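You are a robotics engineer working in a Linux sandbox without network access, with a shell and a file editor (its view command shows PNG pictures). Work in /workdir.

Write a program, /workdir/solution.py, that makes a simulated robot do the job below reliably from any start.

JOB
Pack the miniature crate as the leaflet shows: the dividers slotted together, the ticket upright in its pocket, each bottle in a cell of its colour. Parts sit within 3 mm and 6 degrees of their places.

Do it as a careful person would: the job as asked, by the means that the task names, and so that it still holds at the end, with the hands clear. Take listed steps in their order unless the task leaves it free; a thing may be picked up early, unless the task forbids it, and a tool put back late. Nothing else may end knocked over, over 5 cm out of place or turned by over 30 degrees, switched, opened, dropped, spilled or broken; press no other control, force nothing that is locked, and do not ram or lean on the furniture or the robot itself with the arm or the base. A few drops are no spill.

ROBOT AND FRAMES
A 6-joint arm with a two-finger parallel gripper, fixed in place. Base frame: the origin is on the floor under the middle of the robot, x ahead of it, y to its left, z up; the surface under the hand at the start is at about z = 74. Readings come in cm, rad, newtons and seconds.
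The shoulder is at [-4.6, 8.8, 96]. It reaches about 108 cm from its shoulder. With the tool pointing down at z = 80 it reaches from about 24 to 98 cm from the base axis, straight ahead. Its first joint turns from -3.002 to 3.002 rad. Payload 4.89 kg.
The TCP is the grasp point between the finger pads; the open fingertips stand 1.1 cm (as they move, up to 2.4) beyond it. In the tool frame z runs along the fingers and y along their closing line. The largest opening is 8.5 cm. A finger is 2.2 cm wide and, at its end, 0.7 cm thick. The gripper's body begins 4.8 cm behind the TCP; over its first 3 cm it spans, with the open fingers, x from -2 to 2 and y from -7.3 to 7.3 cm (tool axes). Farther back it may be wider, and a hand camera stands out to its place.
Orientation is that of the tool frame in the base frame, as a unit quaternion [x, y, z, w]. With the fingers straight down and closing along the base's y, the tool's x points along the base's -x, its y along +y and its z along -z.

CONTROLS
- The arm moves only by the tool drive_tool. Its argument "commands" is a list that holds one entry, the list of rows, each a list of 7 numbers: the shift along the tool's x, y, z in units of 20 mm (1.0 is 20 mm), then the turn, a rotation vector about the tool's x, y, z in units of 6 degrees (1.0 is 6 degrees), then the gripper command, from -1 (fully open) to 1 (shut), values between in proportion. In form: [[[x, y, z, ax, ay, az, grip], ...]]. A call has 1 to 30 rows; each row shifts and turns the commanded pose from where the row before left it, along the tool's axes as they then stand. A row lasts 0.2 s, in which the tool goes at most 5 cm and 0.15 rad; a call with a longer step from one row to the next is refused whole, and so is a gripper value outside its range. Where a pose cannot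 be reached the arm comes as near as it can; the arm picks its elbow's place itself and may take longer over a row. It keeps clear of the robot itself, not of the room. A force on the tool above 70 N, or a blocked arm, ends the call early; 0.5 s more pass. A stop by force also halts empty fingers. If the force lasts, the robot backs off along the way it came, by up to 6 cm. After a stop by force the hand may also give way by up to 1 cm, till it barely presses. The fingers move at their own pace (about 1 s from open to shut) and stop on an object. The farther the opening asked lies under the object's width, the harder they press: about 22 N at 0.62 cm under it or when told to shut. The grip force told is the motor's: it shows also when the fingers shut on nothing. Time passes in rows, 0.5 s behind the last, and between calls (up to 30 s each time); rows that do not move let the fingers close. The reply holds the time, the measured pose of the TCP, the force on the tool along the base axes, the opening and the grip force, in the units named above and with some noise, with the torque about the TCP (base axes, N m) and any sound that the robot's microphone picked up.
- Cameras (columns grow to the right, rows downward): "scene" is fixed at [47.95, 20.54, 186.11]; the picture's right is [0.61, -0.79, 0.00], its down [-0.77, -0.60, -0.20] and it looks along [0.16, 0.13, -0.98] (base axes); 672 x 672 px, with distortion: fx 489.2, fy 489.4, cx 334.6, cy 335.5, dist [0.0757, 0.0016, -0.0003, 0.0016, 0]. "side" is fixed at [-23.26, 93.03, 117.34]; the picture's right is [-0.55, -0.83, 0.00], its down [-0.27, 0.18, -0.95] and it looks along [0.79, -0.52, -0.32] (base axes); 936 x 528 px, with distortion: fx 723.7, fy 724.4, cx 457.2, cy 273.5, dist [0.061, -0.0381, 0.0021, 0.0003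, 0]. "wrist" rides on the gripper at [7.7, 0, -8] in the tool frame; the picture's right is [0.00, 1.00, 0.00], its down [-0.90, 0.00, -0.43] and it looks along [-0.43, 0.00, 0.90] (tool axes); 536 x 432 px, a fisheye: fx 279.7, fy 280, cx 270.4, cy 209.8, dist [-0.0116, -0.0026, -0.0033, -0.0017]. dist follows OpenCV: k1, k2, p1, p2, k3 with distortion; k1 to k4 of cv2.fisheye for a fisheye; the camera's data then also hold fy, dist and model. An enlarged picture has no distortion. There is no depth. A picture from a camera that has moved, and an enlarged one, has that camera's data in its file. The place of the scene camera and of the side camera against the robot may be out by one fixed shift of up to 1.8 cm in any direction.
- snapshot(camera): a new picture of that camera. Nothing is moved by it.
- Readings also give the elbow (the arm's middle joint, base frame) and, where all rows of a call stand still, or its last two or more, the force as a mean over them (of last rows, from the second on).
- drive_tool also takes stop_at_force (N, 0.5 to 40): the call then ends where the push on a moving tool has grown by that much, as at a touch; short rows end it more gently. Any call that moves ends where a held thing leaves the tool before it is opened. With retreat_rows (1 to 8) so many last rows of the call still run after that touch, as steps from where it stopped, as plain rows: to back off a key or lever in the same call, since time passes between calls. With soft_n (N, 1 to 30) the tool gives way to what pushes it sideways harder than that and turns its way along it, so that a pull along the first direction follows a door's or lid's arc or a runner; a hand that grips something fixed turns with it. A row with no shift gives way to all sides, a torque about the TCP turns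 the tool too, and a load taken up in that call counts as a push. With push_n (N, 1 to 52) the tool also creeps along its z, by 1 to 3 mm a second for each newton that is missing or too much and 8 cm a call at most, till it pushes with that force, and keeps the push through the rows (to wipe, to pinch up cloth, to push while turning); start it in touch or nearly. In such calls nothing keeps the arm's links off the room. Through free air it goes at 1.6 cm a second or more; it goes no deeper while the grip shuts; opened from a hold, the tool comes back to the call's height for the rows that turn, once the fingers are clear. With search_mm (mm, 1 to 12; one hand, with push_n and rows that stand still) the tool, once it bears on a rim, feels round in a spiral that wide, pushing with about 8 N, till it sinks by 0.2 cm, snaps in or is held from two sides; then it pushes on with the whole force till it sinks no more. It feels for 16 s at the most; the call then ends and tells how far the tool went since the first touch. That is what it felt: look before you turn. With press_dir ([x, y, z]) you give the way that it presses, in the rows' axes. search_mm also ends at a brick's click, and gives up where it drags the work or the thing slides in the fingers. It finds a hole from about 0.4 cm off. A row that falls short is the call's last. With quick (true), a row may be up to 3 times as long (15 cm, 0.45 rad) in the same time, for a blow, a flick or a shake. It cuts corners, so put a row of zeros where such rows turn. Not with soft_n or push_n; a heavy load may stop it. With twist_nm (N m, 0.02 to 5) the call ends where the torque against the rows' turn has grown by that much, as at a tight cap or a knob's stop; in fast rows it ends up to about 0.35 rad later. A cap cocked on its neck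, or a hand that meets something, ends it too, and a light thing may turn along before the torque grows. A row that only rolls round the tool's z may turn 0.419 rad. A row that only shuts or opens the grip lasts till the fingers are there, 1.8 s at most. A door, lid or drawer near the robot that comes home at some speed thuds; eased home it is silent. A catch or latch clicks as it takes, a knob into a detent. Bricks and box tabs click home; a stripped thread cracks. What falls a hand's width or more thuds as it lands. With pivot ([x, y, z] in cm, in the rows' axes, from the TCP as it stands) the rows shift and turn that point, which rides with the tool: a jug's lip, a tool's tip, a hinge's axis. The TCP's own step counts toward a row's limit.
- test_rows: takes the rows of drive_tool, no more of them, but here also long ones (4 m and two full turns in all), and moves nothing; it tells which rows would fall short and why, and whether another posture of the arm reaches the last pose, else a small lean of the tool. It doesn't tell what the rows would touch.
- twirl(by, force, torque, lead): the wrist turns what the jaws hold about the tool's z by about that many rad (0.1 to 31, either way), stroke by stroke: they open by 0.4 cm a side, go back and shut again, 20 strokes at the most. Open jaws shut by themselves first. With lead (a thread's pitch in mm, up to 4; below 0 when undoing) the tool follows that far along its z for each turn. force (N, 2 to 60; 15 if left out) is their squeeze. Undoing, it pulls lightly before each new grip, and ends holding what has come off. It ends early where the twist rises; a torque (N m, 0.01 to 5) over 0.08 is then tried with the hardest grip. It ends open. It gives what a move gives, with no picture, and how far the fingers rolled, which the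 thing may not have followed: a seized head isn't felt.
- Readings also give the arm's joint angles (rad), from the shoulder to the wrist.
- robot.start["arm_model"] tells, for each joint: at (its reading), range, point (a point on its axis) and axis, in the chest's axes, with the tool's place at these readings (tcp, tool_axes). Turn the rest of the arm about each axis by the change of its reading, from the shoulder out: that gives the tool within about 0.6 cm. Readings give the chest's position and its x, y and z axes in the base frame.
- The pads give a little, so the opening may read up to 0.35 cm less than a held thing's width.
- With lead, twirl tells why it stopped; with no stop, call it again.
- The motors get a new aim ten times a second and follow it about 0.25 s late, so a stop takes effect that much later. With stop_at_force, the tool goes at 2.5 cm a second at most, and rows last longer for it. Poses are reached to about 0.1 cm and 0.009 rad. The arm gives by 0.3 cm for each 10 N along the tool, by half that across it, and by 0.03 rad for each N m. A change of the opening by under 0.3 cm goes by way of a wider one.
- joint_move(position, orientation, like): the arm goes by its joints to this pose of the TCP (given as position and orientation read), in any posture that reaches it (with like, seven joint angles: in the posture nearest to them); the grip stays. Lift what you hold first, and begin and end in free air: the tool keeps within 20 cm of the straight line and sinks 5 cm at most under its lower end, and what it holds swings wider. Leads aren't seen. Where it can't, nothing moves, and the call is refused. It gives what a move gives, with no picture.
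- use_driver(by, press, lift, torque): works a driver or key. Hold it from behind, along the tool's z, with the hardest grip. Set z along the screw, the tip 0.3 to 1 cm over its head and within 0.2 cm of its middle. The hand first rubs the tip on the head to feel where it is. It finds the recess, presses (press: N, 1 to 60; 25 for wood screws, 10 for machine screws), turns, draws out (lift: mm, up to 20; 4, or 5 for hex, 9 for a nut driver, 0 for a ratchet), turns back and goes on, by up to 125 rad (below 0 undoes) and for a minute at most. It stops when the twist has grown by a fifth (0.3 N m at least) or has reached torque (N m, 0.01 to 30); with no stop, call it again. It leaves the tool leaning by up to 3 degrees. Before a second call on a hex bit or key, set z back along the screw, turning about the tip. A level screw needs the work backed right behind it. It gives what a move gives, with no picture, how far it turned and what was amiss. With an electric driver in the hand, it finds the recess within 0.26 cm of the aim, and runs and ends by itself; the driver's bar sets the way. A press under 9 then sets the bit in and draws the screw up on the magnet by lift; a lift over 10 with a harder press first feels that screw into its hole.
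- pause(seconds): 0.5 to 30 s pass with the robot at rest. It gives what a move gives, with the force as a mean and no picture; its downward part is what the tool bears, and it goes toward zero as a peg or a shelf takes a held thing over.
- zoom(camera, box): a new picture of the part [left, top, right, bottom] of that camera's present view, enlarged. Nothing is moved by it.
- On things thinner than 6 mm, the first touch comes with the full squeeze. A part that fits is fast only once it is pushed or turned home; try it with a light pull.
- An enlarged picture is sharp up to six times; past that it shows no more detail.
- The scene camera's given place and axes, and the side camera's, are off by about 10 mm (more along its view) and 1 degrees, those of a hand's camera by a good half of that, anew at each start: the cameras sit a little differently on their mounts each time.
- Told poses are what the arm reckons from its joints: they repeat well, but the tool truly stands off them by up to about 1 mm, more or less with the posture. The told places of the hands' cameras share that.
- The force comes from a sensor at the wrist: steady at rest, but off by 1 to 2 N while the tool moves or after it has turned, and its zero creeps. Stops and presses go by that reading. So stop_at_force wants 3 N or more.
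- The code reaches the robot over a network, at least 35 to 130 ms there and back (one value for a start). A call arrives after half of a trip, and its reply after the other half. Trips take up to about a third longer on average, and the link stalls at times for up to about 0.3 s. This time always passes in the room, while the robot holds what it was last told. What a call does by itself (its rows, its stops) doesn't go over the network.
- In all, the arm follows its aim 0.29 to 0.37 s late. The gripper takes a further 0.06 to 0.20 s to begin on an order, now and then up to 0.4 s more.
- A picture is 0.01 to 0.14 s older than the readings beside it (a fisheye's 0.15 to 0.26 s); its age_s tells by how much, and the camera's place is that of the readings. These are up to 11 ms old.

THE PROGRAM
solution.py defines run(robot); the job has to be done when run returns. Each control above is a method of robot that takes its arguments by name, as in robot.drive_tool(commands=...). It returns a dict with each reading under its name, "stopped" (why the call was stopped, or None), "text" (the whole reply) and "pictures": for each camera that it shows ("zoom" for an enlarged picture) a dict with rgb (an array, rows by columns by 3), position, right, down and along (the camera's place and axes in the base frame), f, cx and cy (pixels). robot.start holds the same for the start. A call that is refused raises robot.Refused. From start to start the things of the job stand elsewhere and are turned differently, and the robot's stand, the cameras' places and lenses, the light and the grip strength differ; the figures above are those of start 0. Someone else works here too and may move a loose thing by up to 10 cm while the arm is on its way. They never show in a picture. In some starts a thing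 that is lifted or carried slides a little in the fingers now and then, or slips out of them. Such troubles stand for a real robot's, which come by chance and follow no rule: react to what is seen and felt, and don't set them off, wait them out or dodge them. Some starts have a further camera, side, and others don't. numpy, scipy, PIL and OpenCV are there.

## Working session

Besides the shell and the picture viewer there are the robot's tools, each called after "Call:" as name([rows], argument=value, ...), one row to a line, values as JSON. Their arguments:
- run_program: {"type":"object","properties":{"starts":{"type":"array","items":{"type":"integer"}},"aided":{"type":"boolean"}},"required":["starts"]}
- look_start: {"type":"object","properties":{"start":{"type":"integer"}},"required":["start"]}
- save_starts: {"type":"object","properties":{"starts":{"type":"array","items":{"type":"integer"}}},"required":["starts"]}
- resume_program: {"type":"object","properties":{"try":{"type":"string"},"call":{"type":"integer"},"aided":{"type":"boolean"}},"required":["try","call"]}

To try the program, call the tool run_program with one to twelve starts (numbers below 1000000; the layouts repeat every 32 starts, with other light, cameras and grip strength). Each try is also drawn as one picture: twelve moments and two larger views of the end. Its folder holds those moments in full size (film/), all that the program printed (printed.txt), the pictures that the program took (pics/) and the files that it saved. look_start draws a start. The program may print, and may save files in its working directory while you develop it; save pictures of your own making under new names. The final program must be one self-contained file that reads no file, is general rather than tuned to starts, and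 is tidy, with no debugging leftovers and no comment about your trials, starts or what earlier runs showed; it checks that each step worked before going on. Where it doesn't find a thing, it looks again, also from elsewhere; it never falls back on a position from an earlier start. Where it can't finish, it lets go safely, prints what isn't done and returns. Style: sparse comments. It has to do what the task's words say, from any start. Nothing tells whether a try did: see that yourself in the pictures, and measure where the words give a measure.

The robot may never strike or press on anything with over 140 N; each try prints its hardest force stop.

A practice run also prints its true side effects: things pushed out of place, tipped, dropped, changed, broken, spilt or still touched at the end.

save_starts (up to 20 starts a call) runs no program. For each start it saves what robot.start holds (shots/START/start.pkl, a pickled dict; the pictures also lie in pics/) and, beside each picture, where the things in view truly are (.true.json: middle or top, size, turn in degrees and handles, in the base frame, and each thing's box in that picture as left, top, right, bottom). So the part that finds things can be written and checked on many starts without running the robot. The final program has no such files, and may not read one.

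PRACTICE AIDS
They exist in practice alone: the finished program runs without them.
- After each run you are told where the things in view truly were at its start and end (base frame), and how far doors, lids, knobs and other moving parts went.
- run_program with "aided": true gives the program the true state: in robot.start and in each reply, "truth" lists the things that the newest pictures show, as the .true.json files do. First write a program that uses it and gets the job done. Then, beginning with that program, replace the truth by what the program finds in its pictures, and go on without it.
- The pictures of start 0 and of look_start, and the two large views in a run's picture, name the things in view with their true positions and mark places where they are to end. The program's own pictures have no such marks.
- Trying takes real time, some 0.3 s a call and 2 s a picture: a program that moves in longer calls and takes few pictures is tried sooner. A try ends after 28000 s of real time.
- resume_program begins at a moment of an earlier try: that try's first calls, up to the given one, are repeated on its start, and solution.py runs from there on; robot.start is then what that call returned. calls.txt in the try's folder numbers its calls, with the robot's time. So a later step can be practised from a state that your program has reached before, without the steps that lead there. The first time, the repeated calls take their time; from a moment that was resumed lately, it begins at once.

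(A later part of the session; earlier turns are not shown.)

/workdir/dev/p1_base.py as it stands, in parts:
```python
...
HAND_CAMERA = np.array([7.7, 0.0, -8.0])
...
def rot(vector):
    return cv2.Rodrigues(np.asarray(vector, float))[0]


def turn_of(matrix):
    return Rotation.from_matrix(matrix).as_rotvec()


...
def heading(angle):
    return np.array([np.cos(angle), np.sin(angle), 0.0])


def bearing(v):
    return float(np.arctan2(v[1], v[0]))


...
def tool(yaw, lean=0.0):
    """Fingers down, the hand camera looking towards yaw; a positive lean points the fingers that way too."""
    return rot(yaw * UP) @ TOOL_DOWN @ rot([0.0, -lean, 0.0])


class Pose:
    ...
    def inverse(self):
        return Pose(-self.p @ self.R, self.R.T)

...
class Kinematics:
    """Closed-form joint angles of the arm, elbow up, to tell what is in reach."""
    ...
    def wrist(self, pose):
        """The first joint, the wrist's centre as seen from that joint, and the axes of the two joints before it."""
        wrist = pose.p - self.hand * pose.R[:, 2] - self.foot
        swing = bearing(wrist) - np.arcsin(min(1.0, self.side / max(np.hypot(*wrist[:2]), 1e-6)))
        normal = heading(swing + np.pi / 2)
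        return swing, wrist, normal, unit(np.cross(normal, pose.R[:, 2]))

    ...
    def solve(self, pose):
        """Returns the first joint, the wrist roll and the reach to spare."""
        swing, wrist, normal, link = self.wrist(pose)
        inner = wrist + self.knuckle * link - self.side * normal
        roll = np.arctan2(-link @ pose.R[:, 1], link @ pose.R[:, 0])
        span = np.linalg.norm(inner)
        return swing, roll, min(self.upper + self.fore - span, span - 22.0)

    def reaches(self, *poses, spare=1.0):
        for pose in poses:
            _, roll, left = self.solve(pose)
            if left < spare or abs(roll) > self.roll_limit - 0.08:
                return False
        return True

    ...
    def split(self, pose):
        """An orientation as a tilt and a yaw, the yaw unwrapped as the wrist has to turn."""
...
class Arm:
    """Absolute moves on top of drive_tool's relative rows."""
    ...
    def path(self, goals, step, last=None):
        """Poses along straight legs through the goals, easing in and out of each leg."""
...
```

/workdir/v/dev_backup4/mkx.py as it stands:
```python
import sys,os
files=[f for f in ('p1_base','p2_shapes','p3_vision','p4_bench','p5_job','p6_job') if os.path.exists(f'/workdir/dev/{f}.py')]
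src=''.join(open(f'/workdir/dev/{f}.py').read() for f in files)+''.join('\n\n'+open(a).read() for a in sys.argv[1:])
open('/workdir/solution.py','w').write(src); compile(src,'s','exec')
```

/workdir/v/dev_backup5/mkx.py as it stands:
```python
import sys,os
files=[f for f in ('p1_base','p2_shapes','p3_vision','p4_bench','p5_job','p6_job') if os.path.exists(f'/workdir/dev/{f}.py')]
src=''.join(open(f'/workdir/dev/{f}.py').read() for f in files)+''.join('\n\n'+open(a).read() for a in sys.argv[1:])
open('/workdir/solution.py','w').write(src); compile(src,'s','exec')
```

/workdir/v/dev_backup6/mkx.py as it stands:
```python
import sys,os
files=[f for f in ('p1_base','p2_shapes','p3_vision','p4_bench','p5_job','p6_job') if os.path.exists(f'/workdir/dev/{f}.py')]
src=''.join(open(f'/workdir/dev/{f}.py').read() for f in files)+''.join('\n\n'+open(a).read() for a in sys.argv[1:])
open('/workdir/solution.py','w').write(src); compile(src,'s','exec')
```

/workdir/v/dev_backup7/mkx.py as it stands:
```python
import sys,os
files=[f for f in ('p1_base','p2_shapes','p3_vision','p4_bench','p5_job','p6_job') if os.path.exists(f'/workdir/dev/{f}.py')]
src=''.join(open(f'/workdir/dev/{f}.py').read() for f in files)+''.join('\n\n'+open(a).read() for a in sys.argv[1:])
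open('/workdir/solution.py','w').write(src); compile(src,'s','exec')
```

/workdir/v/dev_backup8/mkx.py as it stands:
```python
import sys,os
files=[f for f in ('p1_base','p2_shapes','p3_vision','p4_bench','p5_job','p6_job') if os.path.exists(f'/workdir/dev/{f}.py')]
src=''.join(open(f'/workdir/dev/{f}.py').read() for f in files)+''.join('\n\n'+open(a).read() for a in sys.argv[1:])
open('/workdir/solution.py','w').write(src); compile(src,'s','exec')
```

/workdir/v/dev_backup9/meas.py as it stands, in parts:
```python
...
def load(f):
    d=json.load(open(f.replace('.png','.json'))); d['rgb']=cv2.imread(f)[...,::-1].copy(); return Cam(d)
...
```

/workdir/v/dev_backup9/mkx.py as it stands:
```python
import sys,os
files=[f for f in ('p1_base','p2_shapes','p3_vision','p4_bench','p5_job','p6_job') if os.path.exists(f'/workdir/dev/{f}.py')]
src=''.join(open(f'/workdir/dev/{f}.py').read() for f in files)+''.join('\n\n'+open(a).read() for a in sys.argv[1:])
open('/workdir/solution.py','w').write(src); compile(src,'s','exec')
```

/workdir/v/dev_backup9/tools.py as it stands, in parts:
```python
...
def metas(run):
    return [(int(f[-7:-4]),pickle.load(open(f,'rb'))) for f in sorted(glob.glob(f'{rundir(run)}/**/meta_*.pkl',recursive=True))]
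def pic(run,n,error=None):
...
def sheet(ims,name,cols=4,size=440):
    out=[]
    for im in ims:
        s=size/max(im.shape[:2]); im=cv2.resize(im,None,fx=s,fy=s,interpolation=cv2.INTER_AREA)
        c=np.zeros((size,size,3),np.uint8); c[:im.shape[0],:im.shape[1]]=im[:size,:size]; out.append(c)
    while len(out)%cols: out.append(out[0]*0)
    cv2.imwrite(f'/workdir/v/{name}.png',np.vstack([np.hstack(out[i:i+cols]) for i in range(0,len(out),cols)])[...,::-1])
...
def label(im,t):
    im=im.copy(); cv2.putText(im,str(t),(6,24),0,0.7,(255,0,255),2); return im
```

View /workdir/v/a.png

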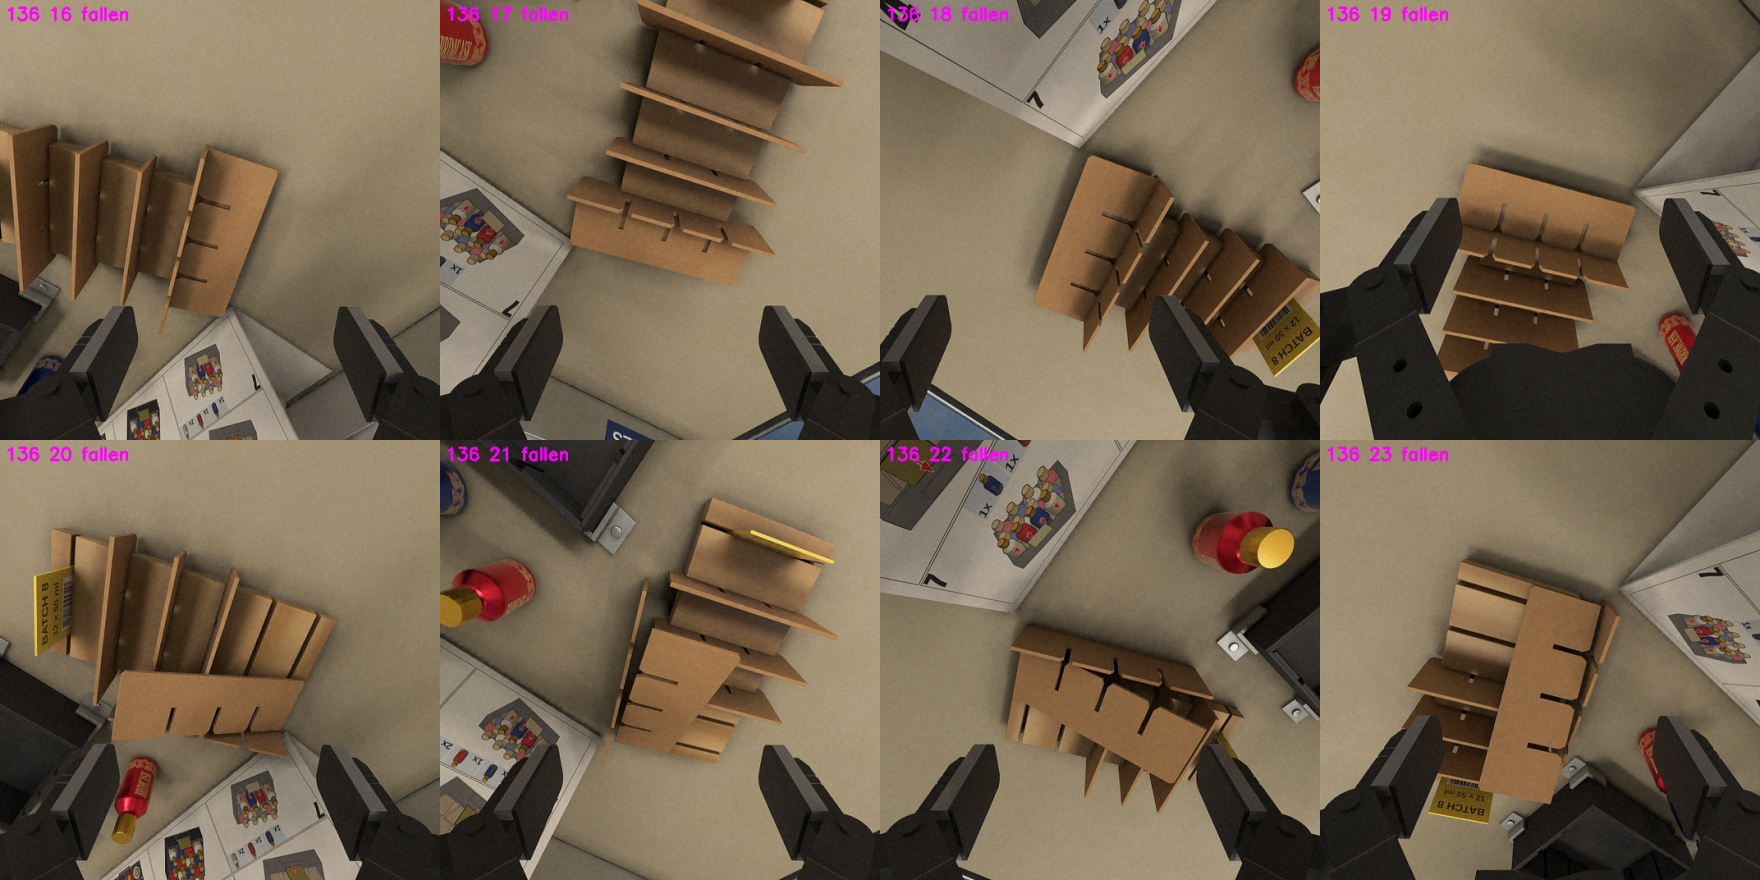

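```bash
cd /workdir/dev; python3 - <<'EOF'
import glob,re,numpy as np
runs=0
for f in sorted(glob.glob('/workdir/runs/0*/log.txt')):
    r=int(f.split('/')[3][:3])
    if r not in (24,25,27,28,29,38,40,41): continue
    runs+=1
    L=open(f).read().split('\n')
    for i,l in enumerate(L):
        if l.startswith('MISHAP it slipped'):
            g=[x for x in L[:i] if x.startswith('fingers')][-1]
            t0=float(re.search(r' t ([\d.]+)',g)[1]); t1=float(re.search(r' t ([\d.]+)',L[i-1])[1])
            held=re.search(r'HELD (.*?) \[',g)
            nxt=[x for x in L[i+1:i+90] if x.startswith(('NOTE','MISHAP'))][:3]
            print(f.split('/')[3],held and held[1],'w',g.split()[3],'dt %.1f'%(t1-t0),'|',' | '.join(x[5:62] for x in nxt))
print(runs)
EOF
python3 - <<'EOF'
import sys; sys.path.insert(0,'/workdir/dev')
from tools import *
ims=[]
M=metas((41,138)); idx=[n for n,m in M if m['tag']=='fallen']; print(idx)
for n in [idx[i] for i in (0,4,8,12,13,16,17,20,21)]:
    v=pic((41,138),n); ims.append(label(v.rgb,f'138 {n}'))
for s in (135,140):
    M=metas((41,s)); n=[n for n,m in M if m['tag']=='stray'][-1]; v=pic((41,s),n); ims.append(label(v.rgb,f'{s} {n}'))
n=[n for n,m in metas((41,140)) if m['tag']=='survey'][-2]; ims.append(label(pic((41,140),n).rgb,f'140 {n}'))
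sheet(ims,'a',cols=4,size=440)
EOF
```

```text
024_start37 round blue miniature w 1.92 dt 2.3 | strays 0 0
025_start40 round white miniature w 1.97 dt 2.1 | strays 0 0
025_start43 round red miniature w 1.96 dt 2.0 | strays 0 0
025_start44 long divider w 0.29 dt 4.1 | found long divider [-0.  13.1  1.5] slope -28.0 roll -0.0 | shove on_face False [-15.7   5.4   0. ] | found long divider [-14.7  16.5   0.1] slope -0.0 roll -0
025_start44 long divider w 0.29 dt 2.6 | found long divider [ 21.7 -34.5   3. ] slope 90.0 roll 0.
027_start67 round white miniature w 1.88 dt 1.9 | strays 0 0
028_start74 round red miniature w 1.92 dt 2.0 | strays 0 0 | INJECT early [-4.8 -2.   0. ] | P the red bottle is not where it was call 286
028_start75 round white miniature w 1.92 dt 2.3 | strays 0 0 | INJECT early [-6.7  0.8  0. ] | P the blue bottle is not where it was call 337
028_start76 long divider w 0.28 dt 5.6 | found long divider [ 8.6 -0.6  4. ] slope 53.0 roll -0.19 | hook | regrip 0.04
028_start76 short divider w 0.28 dt 3.8 | found short divider [0.  2.  3.6] slope 90.0 roll 0.0 | INJECT rack short divider [-4.  -1.8  0. ] -0.16 [-3.2 -3
028_start76 round blue miniature w 1.93 dt 2.3 | strays 0 0 | INJECT late [4.5 2.  0. ] | P the fingers missed the white bottle call 633
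029_start100 round red miniature w 1.96 dt 2.3 | strays 0 0 | P it slipped out of the fingers call 569 | strays 0 0
029_start100 round white miniature w 1.96 dt 2.8 | strays 0 0
029_start100 round red miniature w 1.92 dt 2.0 | strays 0 0
029_start100 round white miniature w 1.92 dt 2.0 | strays 0 0
038_start105 round red miniature w 1.88 dt 2.1 | strays 0 0 | P it slipped out of the fingers call 435 | strays 0 0
038_start105 round white miniature w 1.92 dt 2.0 | strays 0 0
038_start108 round red miniature w 1.91 dt 2.6 | strays 0 0
040_start110 round white miniature w 1.95 dt 2.0 | strays 0 0
040_start111 batch ticket w 0.15 dt 4.0 | found ticket [ -1.  -10.    3.9] slope 90.0 roll -0.0
040_start128 round blue miniature w 1.96 dt 2.1 | strays 0 0 | P the white bottle is not where it was call 292 | P it slipped out of the fingers call 325
040_start128 round blue miniature w 1.96 dt 2.3 | strays 0 0 | P it slipped out of the fingers call 335 | strays 0 0
040_start128 round blue miniature w 1.96 dt 2.6 | strays 0 0 | stand up 45.0 5.2 roll 0.0 | P it slipped out of the fingers call 372
040_start128 round white miniature w 1.96 dt 2.1 | strays 0 0
040_start130 long divider w 0.28 dt 4.0 | found long divider [0.  6.  3.6] slope 90.0 roll 0.0
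040_start130 round white miniature w 1.93 dt 2.0 | strays 0 0
040_start131 short divider w 0.29 dt 4.1 | found short divider [ 0.  -8.   4.2] slope 46.0 roll -0.0 | hook | regrip -0.08
040_start131 round red miniature w 1.94 dt 2.1 | strays 0 0
041_start138 long divider w 6.01 dt 3.4 | found long divider [0.2 8.6 2.3] slope -1.0 roll -0.0 | shove on_face True [ 3.  -1.1  0. ] | found long divider [2.1 9.5 2.3] slope -1.0 roll -0.0
041_start141 round red miniature w 1.88 dt 1.9 | strays 0 0
62
[27, 28, 29, 30, 31, 32, 33, 34, 35, 36, 37, 38, 39, 40, 41, 42, 43, 44, 45, 46, 47, 48, 49, 50, 51, 52, 53, 54, 55, 56, 57, 58, 59, 60, 61, 62, 63, 64, 65, 66, 67]
```

View /workdir/v/a.png

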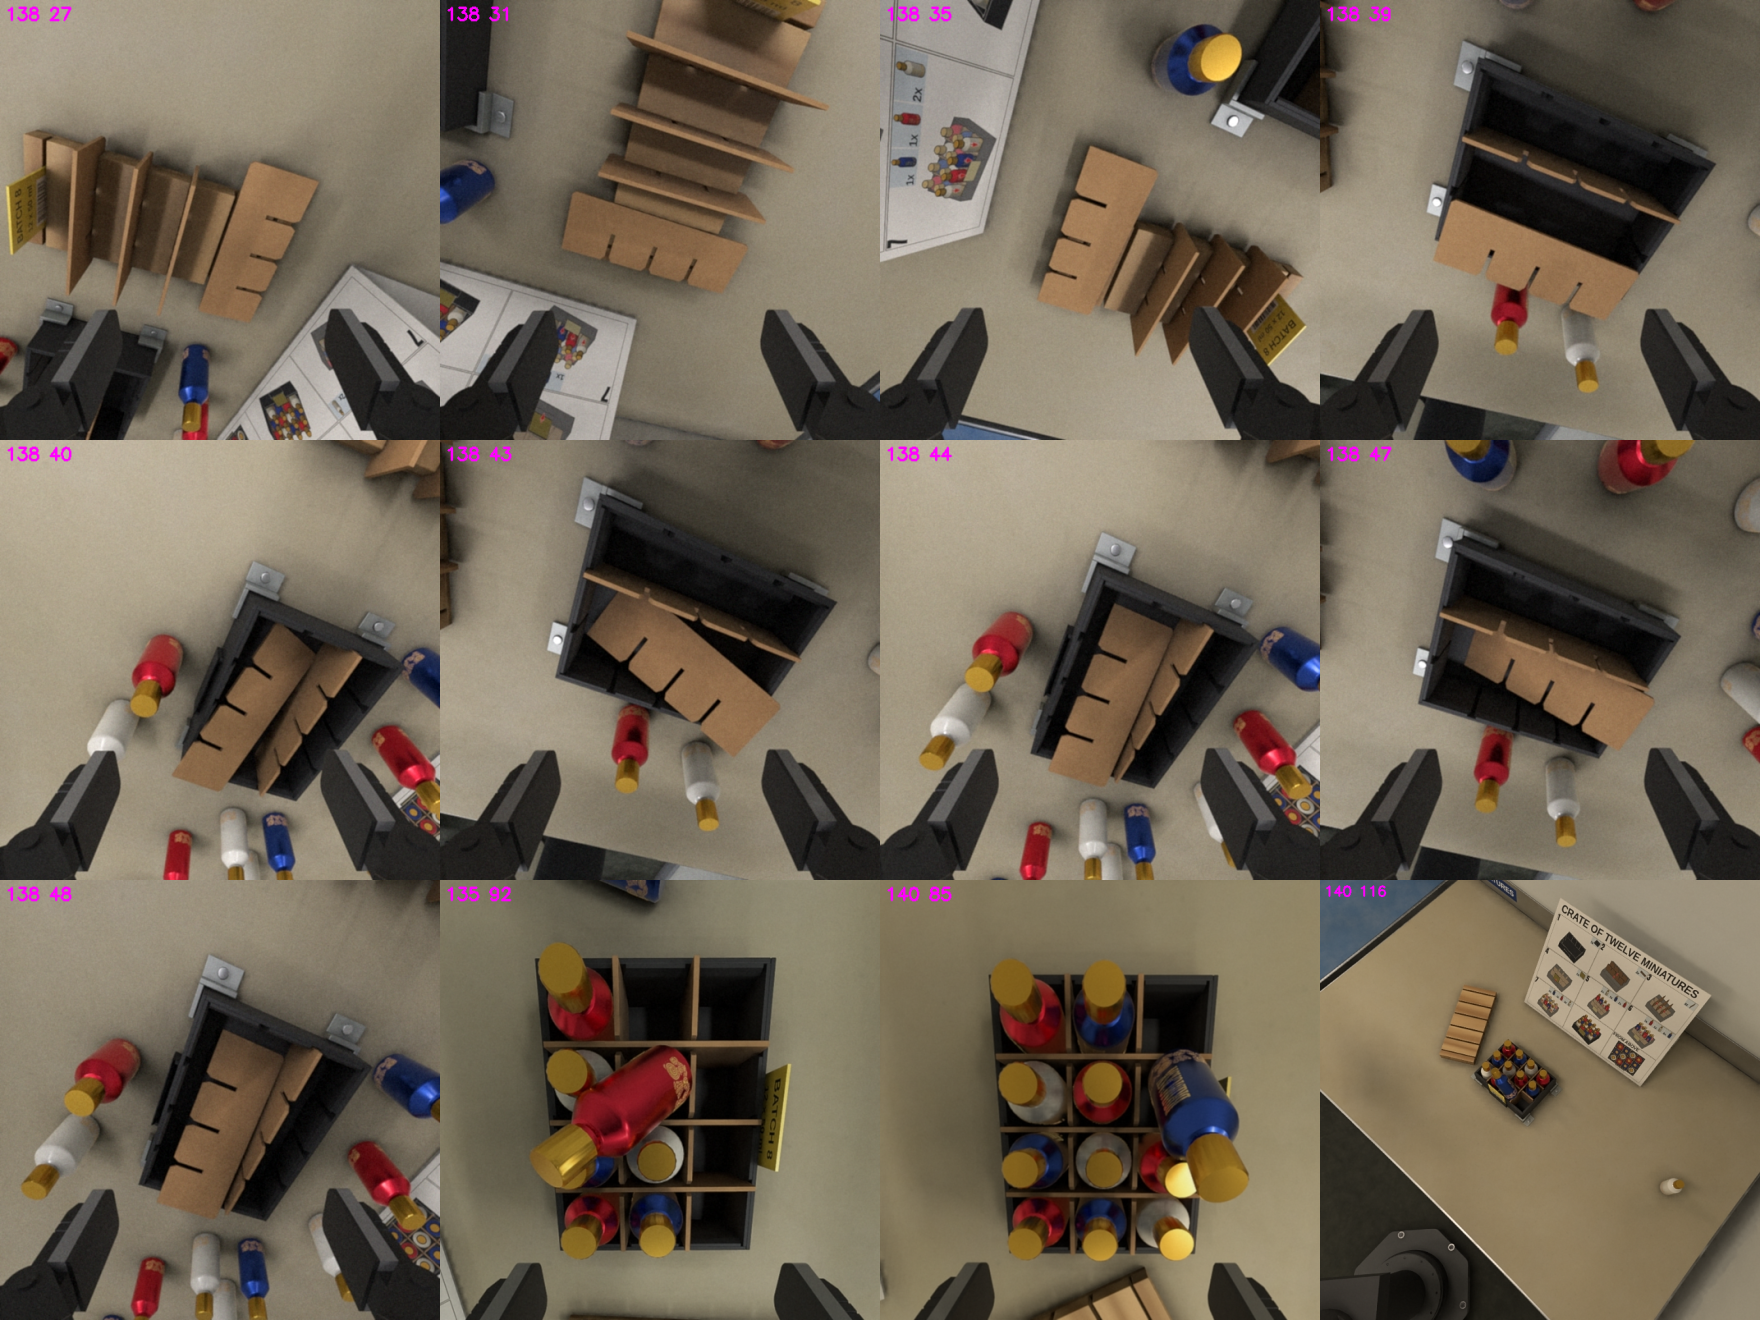

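```bash
cd /workdir/dev; cat > x_probe.py <<'EOF'
def run(robot):
    import pickle
    arm = Arm(robot); rng = np.random.default_rng(1); out = []
    print(robot.start['arm_model']['range'])
    while len(out) < 420:
        r, az, z = rng.uniform(34, 66), rng.uniform(0.1, 1.5), rng.uniform(76, 100)
        tilt = rng.uniform(0, 0.95) * heading(rng.uniform(0, 6.3))
        goal = Pose([r * np.cos(az), r * np.sin(az), z], rot(tilt) @ tool(rng.uniform(0, 6.3)))
        if not arm.kin.reaches(goal): continue
        a, b = arm.kin.split(arm.aim), arm.kin.split(goal)
        mid = Pose([66 * np.cos(az), 66 * np.sin(az), z], goal.R)
        poses = []
        for s in np.linspace(0, 1, 7)[1:]:
            c = a + s * (b - a); poses.append(Pose(arm.aim.p + s * (mid.p - arm.aim.p), rot([c[0], c[1], 0.0]) @ tool(c[2])))
        poses += [Pose(mid.p + s * (goal.p - mid.p), goal.R) for s in np.linspace(0, 1, 17)[1:]]
        rows, last = [], arm.aim
        for p in poses:
            d = last.inverse() * p; last = p
            rows.append([*map(float, np.r_[d.p / 2, turn_of(d.R) / np.radians(6)]), -1.0])
        try: text = robot.test_rows(commands=[rows])['text']
        except robot.Refused as e: text = 'REFUSED %s' % e
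        out.append(([(p.p, p.R) for p in poses], text))
        if len(out) < 6: print(text[:500])
    pickle.dump(out, open('probe.pkl', 'wb'))
EOF
python3 mkx.py x_probe.py
```

```text
(no output)
```

Call:
run_program(starts=[137], aided=true)

```text
start 137: the program ran to its end; ended at 20 s after 420 calls; force stops 0; side effects: none; picture: runs/042_start137/film.png
truly, at the start (base frame, cm): long divider middle [27.0, 69.6, 77.6], turned -25.0 degrees; long divider middle [28.7, 73.3, 77.6], turned -25.0 degrees; short divider middle [21.9, 58.8, 77.6], turned -25.0 degrees; short divider middle [23.6, 62.4, 77.6], turned -25.0 degrees; short divider middle [25.3, 66.0, 77.6], turned -25.0 degrees; batch ticket middle [20.3, 55.3, 77.9], turned -25.0 degrees; round red miniature middle [84.6, 26.5, 78.9], turned 122.0 degrees; round blue miniature middle [63.5, 62.6, 78.9], turned 91.0 degrees; round white miniature middle [58.7, 57.6, 78.9], turned 100.0 degrees; round red miniature middle [36.5, 46.4, 78.9], turned 61.0 degrees; round blue miniature middle [68.8, 38.7, 78.9], turned 144.0 degrees; round white miniature middle [61.7, 18.1, 78.9], turned 109.0 degrees; round red miniature middle [45.0, 30.2, 78.9], turned 79.0 degrees; round blue miniature middle [73.0, 33.4, 78.9], turned 164.0 degrees; round white miniature middle [55.1, 63.9, 78.9], turned 113.0 degrees; round red miniature middle [75.0, 45.5, 78.9], turned 147.0 degrees
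truly, at the end (base frame, cm): long divider middle [27.0, 69.6, 77.6], turned -25.0 degrees; long divider middle [28.7, 73.3, 77.6], turned -25.0 degrees; short divider middle [21.9, 58.8, 77.6], turned -25.0 degrees; short divider middle [23.6, 62.4, 77.6], turned -25.0 degrees; short divider middle [25.3, 66.0, 77.6], turned -25.0 degrees; batch ticket middle [20.3, 55.3, 77.9], turned -25.0 degrees; round red miniature middle [84.6, 26.5, 78.9], turned 122.0 degrees; round blue miniature middle [63.5, 62.6, 78.9], turned 91.0 degrees; round white miniature middle [58.7, 57.6, 78.9], turned 100.0 degrees; round red miniature middle [36.5, 46.4, 78.9], turned 61.0 degrees; round blue miniature middle [68.8, 38.7, 78.9], turned 144.0 degrees; round white miniature middle [61.7, 18.1, 78.9], turned 109.0 degrees; round red miniature middle [45.0, 30.2, 78.9], turned 79.0 degrees; round blue miniature middle [73.0, 33.4, 78.9], turned 164.0 degrees; round white miniature middle [55.1, 63.9, 78.9], turned 113.0 degrees; round red miniature middle [75.0, 45.5, 78.9], turned 147.0 degrees
[[-2.96706, 2.96706], [-1.65806, 1.95477], [0.0, 0.0], [0.03491, 2.86234], [-1.15192, 4.76475], [-2.96706, 2.96706], [-3.05433, 3.05433]]
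every row is in reach
every row is in reach
every row is in reach
every row is in reach
every row is in reach
```

```bash
cd /workdir/dev; cat > t_probe.py <<'EOF'
from offline import *
import re,collections
kin=Kinematics(pickle.load(open('/workdir/shots/9/start.pkl','rb')))
D=pickle.load(open('/workdir/runs/042_start137/probe.pkl','rb'))
print(collections.Counter(re.sub(r'[\d.]+','#',t)[:150] for _,t in D).most_common(8))
X=[]
for poses,t in D:
    m=re.search(r'row (\d+): ([a-z\' 0-9]+)',t); first=int(m[1])-1 if m else 99
    for i,p in enumerate(poses):
        if i>first: break
        p=Pose(*p); sw,w,n,l=kin.wrist(p); wc=w+kin.foot; inner=wc+kin.knuckle*l
        X.append((i==first,m[2] if i==first else '',np.hypot(*wc[:2]),np.hypot(*w[:2]),np.hypot(*inner[:2]),np.hypot(*p.p[:2]),np.hypot(*p(HAND_CAMERA)[:2]),wc[2],np.degrees(bearing(wc)),kin.solve(p)[2],np.linalg.norm(w+kin.knuckle*l-kin.side*n)))
print('why | wrist r(base) r(foot) | inner r | tcp r | cam r | wrist z | az | span')
for x in sorted([x for x in X if x[0]],key=lambda x:-x[3])[:40]: print(x[1][:32],np.round(x[2:],1))
ok=np.array([x[2:] for x in X if not x[0]]); print('ok min',ok.min(0).round(1), len(ok))
for lim in (25,30,35,40,45): print(lim,(ok[:,1]<lim).sum(),sum(x[0] and x[3]>=lim for x in X))
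for p in (Pose([36.52,40.72,78.4]),):
    for yaw in np.arange(0,6.3,np.pi/2):
        q=Pose(p.p,rot(np.radians(45)*heading(np.radians(48-90)))@tool(yaw)); print(np.round(q.R[:,2],2),np.hypot(*kin.wrist(q)[1][:2]).round(1))
EOF
python3 t_probe.py; grep -n "would meet" /workdir/runs/041_start137/log.txt | head -2 | cut -c100-600;  grep -n "joint 4" /workdir/runs/041_start137/log.txt | head -1 | cut -c100-700; grep -l "out of reach, appr" /workdir/runs/0[2-4]*/log.txt
```

```text
[('every row is in reach', 415), ("would fall short: row # (row #: the arm would meet the robot's body; short by # cm and # rad; no clear posture reaches the last pose from here; it doe", 3), ("would fall short: row #, #, # (row #: the arm would meet the robot's body; short by # cm and # rad; no clear posture reaches the last pose from here; ", 1), ("would fall short: row #, #, #, # (row #: the arm would meet the robot's body; short by # cm and # rad; no clear posture reaches the last pose from her", 1)]
why | wrist r(base) r(foot) | inner r | tcp r | cam r | wrist z | az | span
the arm would meet the robot's b [ 36.3  35.4  26.7  36.3  42.9 122.5  75.9  12.7  34.7]
the arm would meet the robot's b [ 34.6  33.4  25.5  41.3  38.9 119.5  73.6   7.3  29.3]
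the arm would meet the robot's b [ 35.2  32.5  25.9  39.2  30.5 117.5  58.7   6.   28. ]
the arm would meet the robot's b [ 34.1  30.9  24.9  38.5  34.3 119.5  52.7   6.2  28.2]
the arm would meet the robot's b [ 29.   30.   21.   39.9  29.3 116.5  93.3   1.8  23.8]
ok min [25.4 19.6 19.2 34.3 24.5 90.6 -8.3  1.1 23.1] 9230
25 4 5
30 13 4
35 65 1
40 333 0
45 888 0
[ 0.47  0.53 -0.71] 33.9
[ 0.47  0.53 -0.71] 33.9
[ 0.47  0.53 -0.71] 33.9
[ 0.47  0.53 -0.71] 33.9
[ 0.47  0.53 -0.71] 33.9
 -2.  -2. ] w 4.84 0.0 t 769.6   out of reach, approached as far as the arm can: row 5 (row 5: the arm would meet the robot's body; short by 0.3 cm and 0.035 rad)
 -3.  -4. ] w 6.05 0.1 t 770.8   out of reach, approached as far as the arm can: row 2 (row 2: joint 4 at its end (1 is at the shoulder); short by 1.9 cm and 0.07 rad)
/workdir/runs/029_start99/log.txt
/workdir/runs/041_start137/log.txt
```

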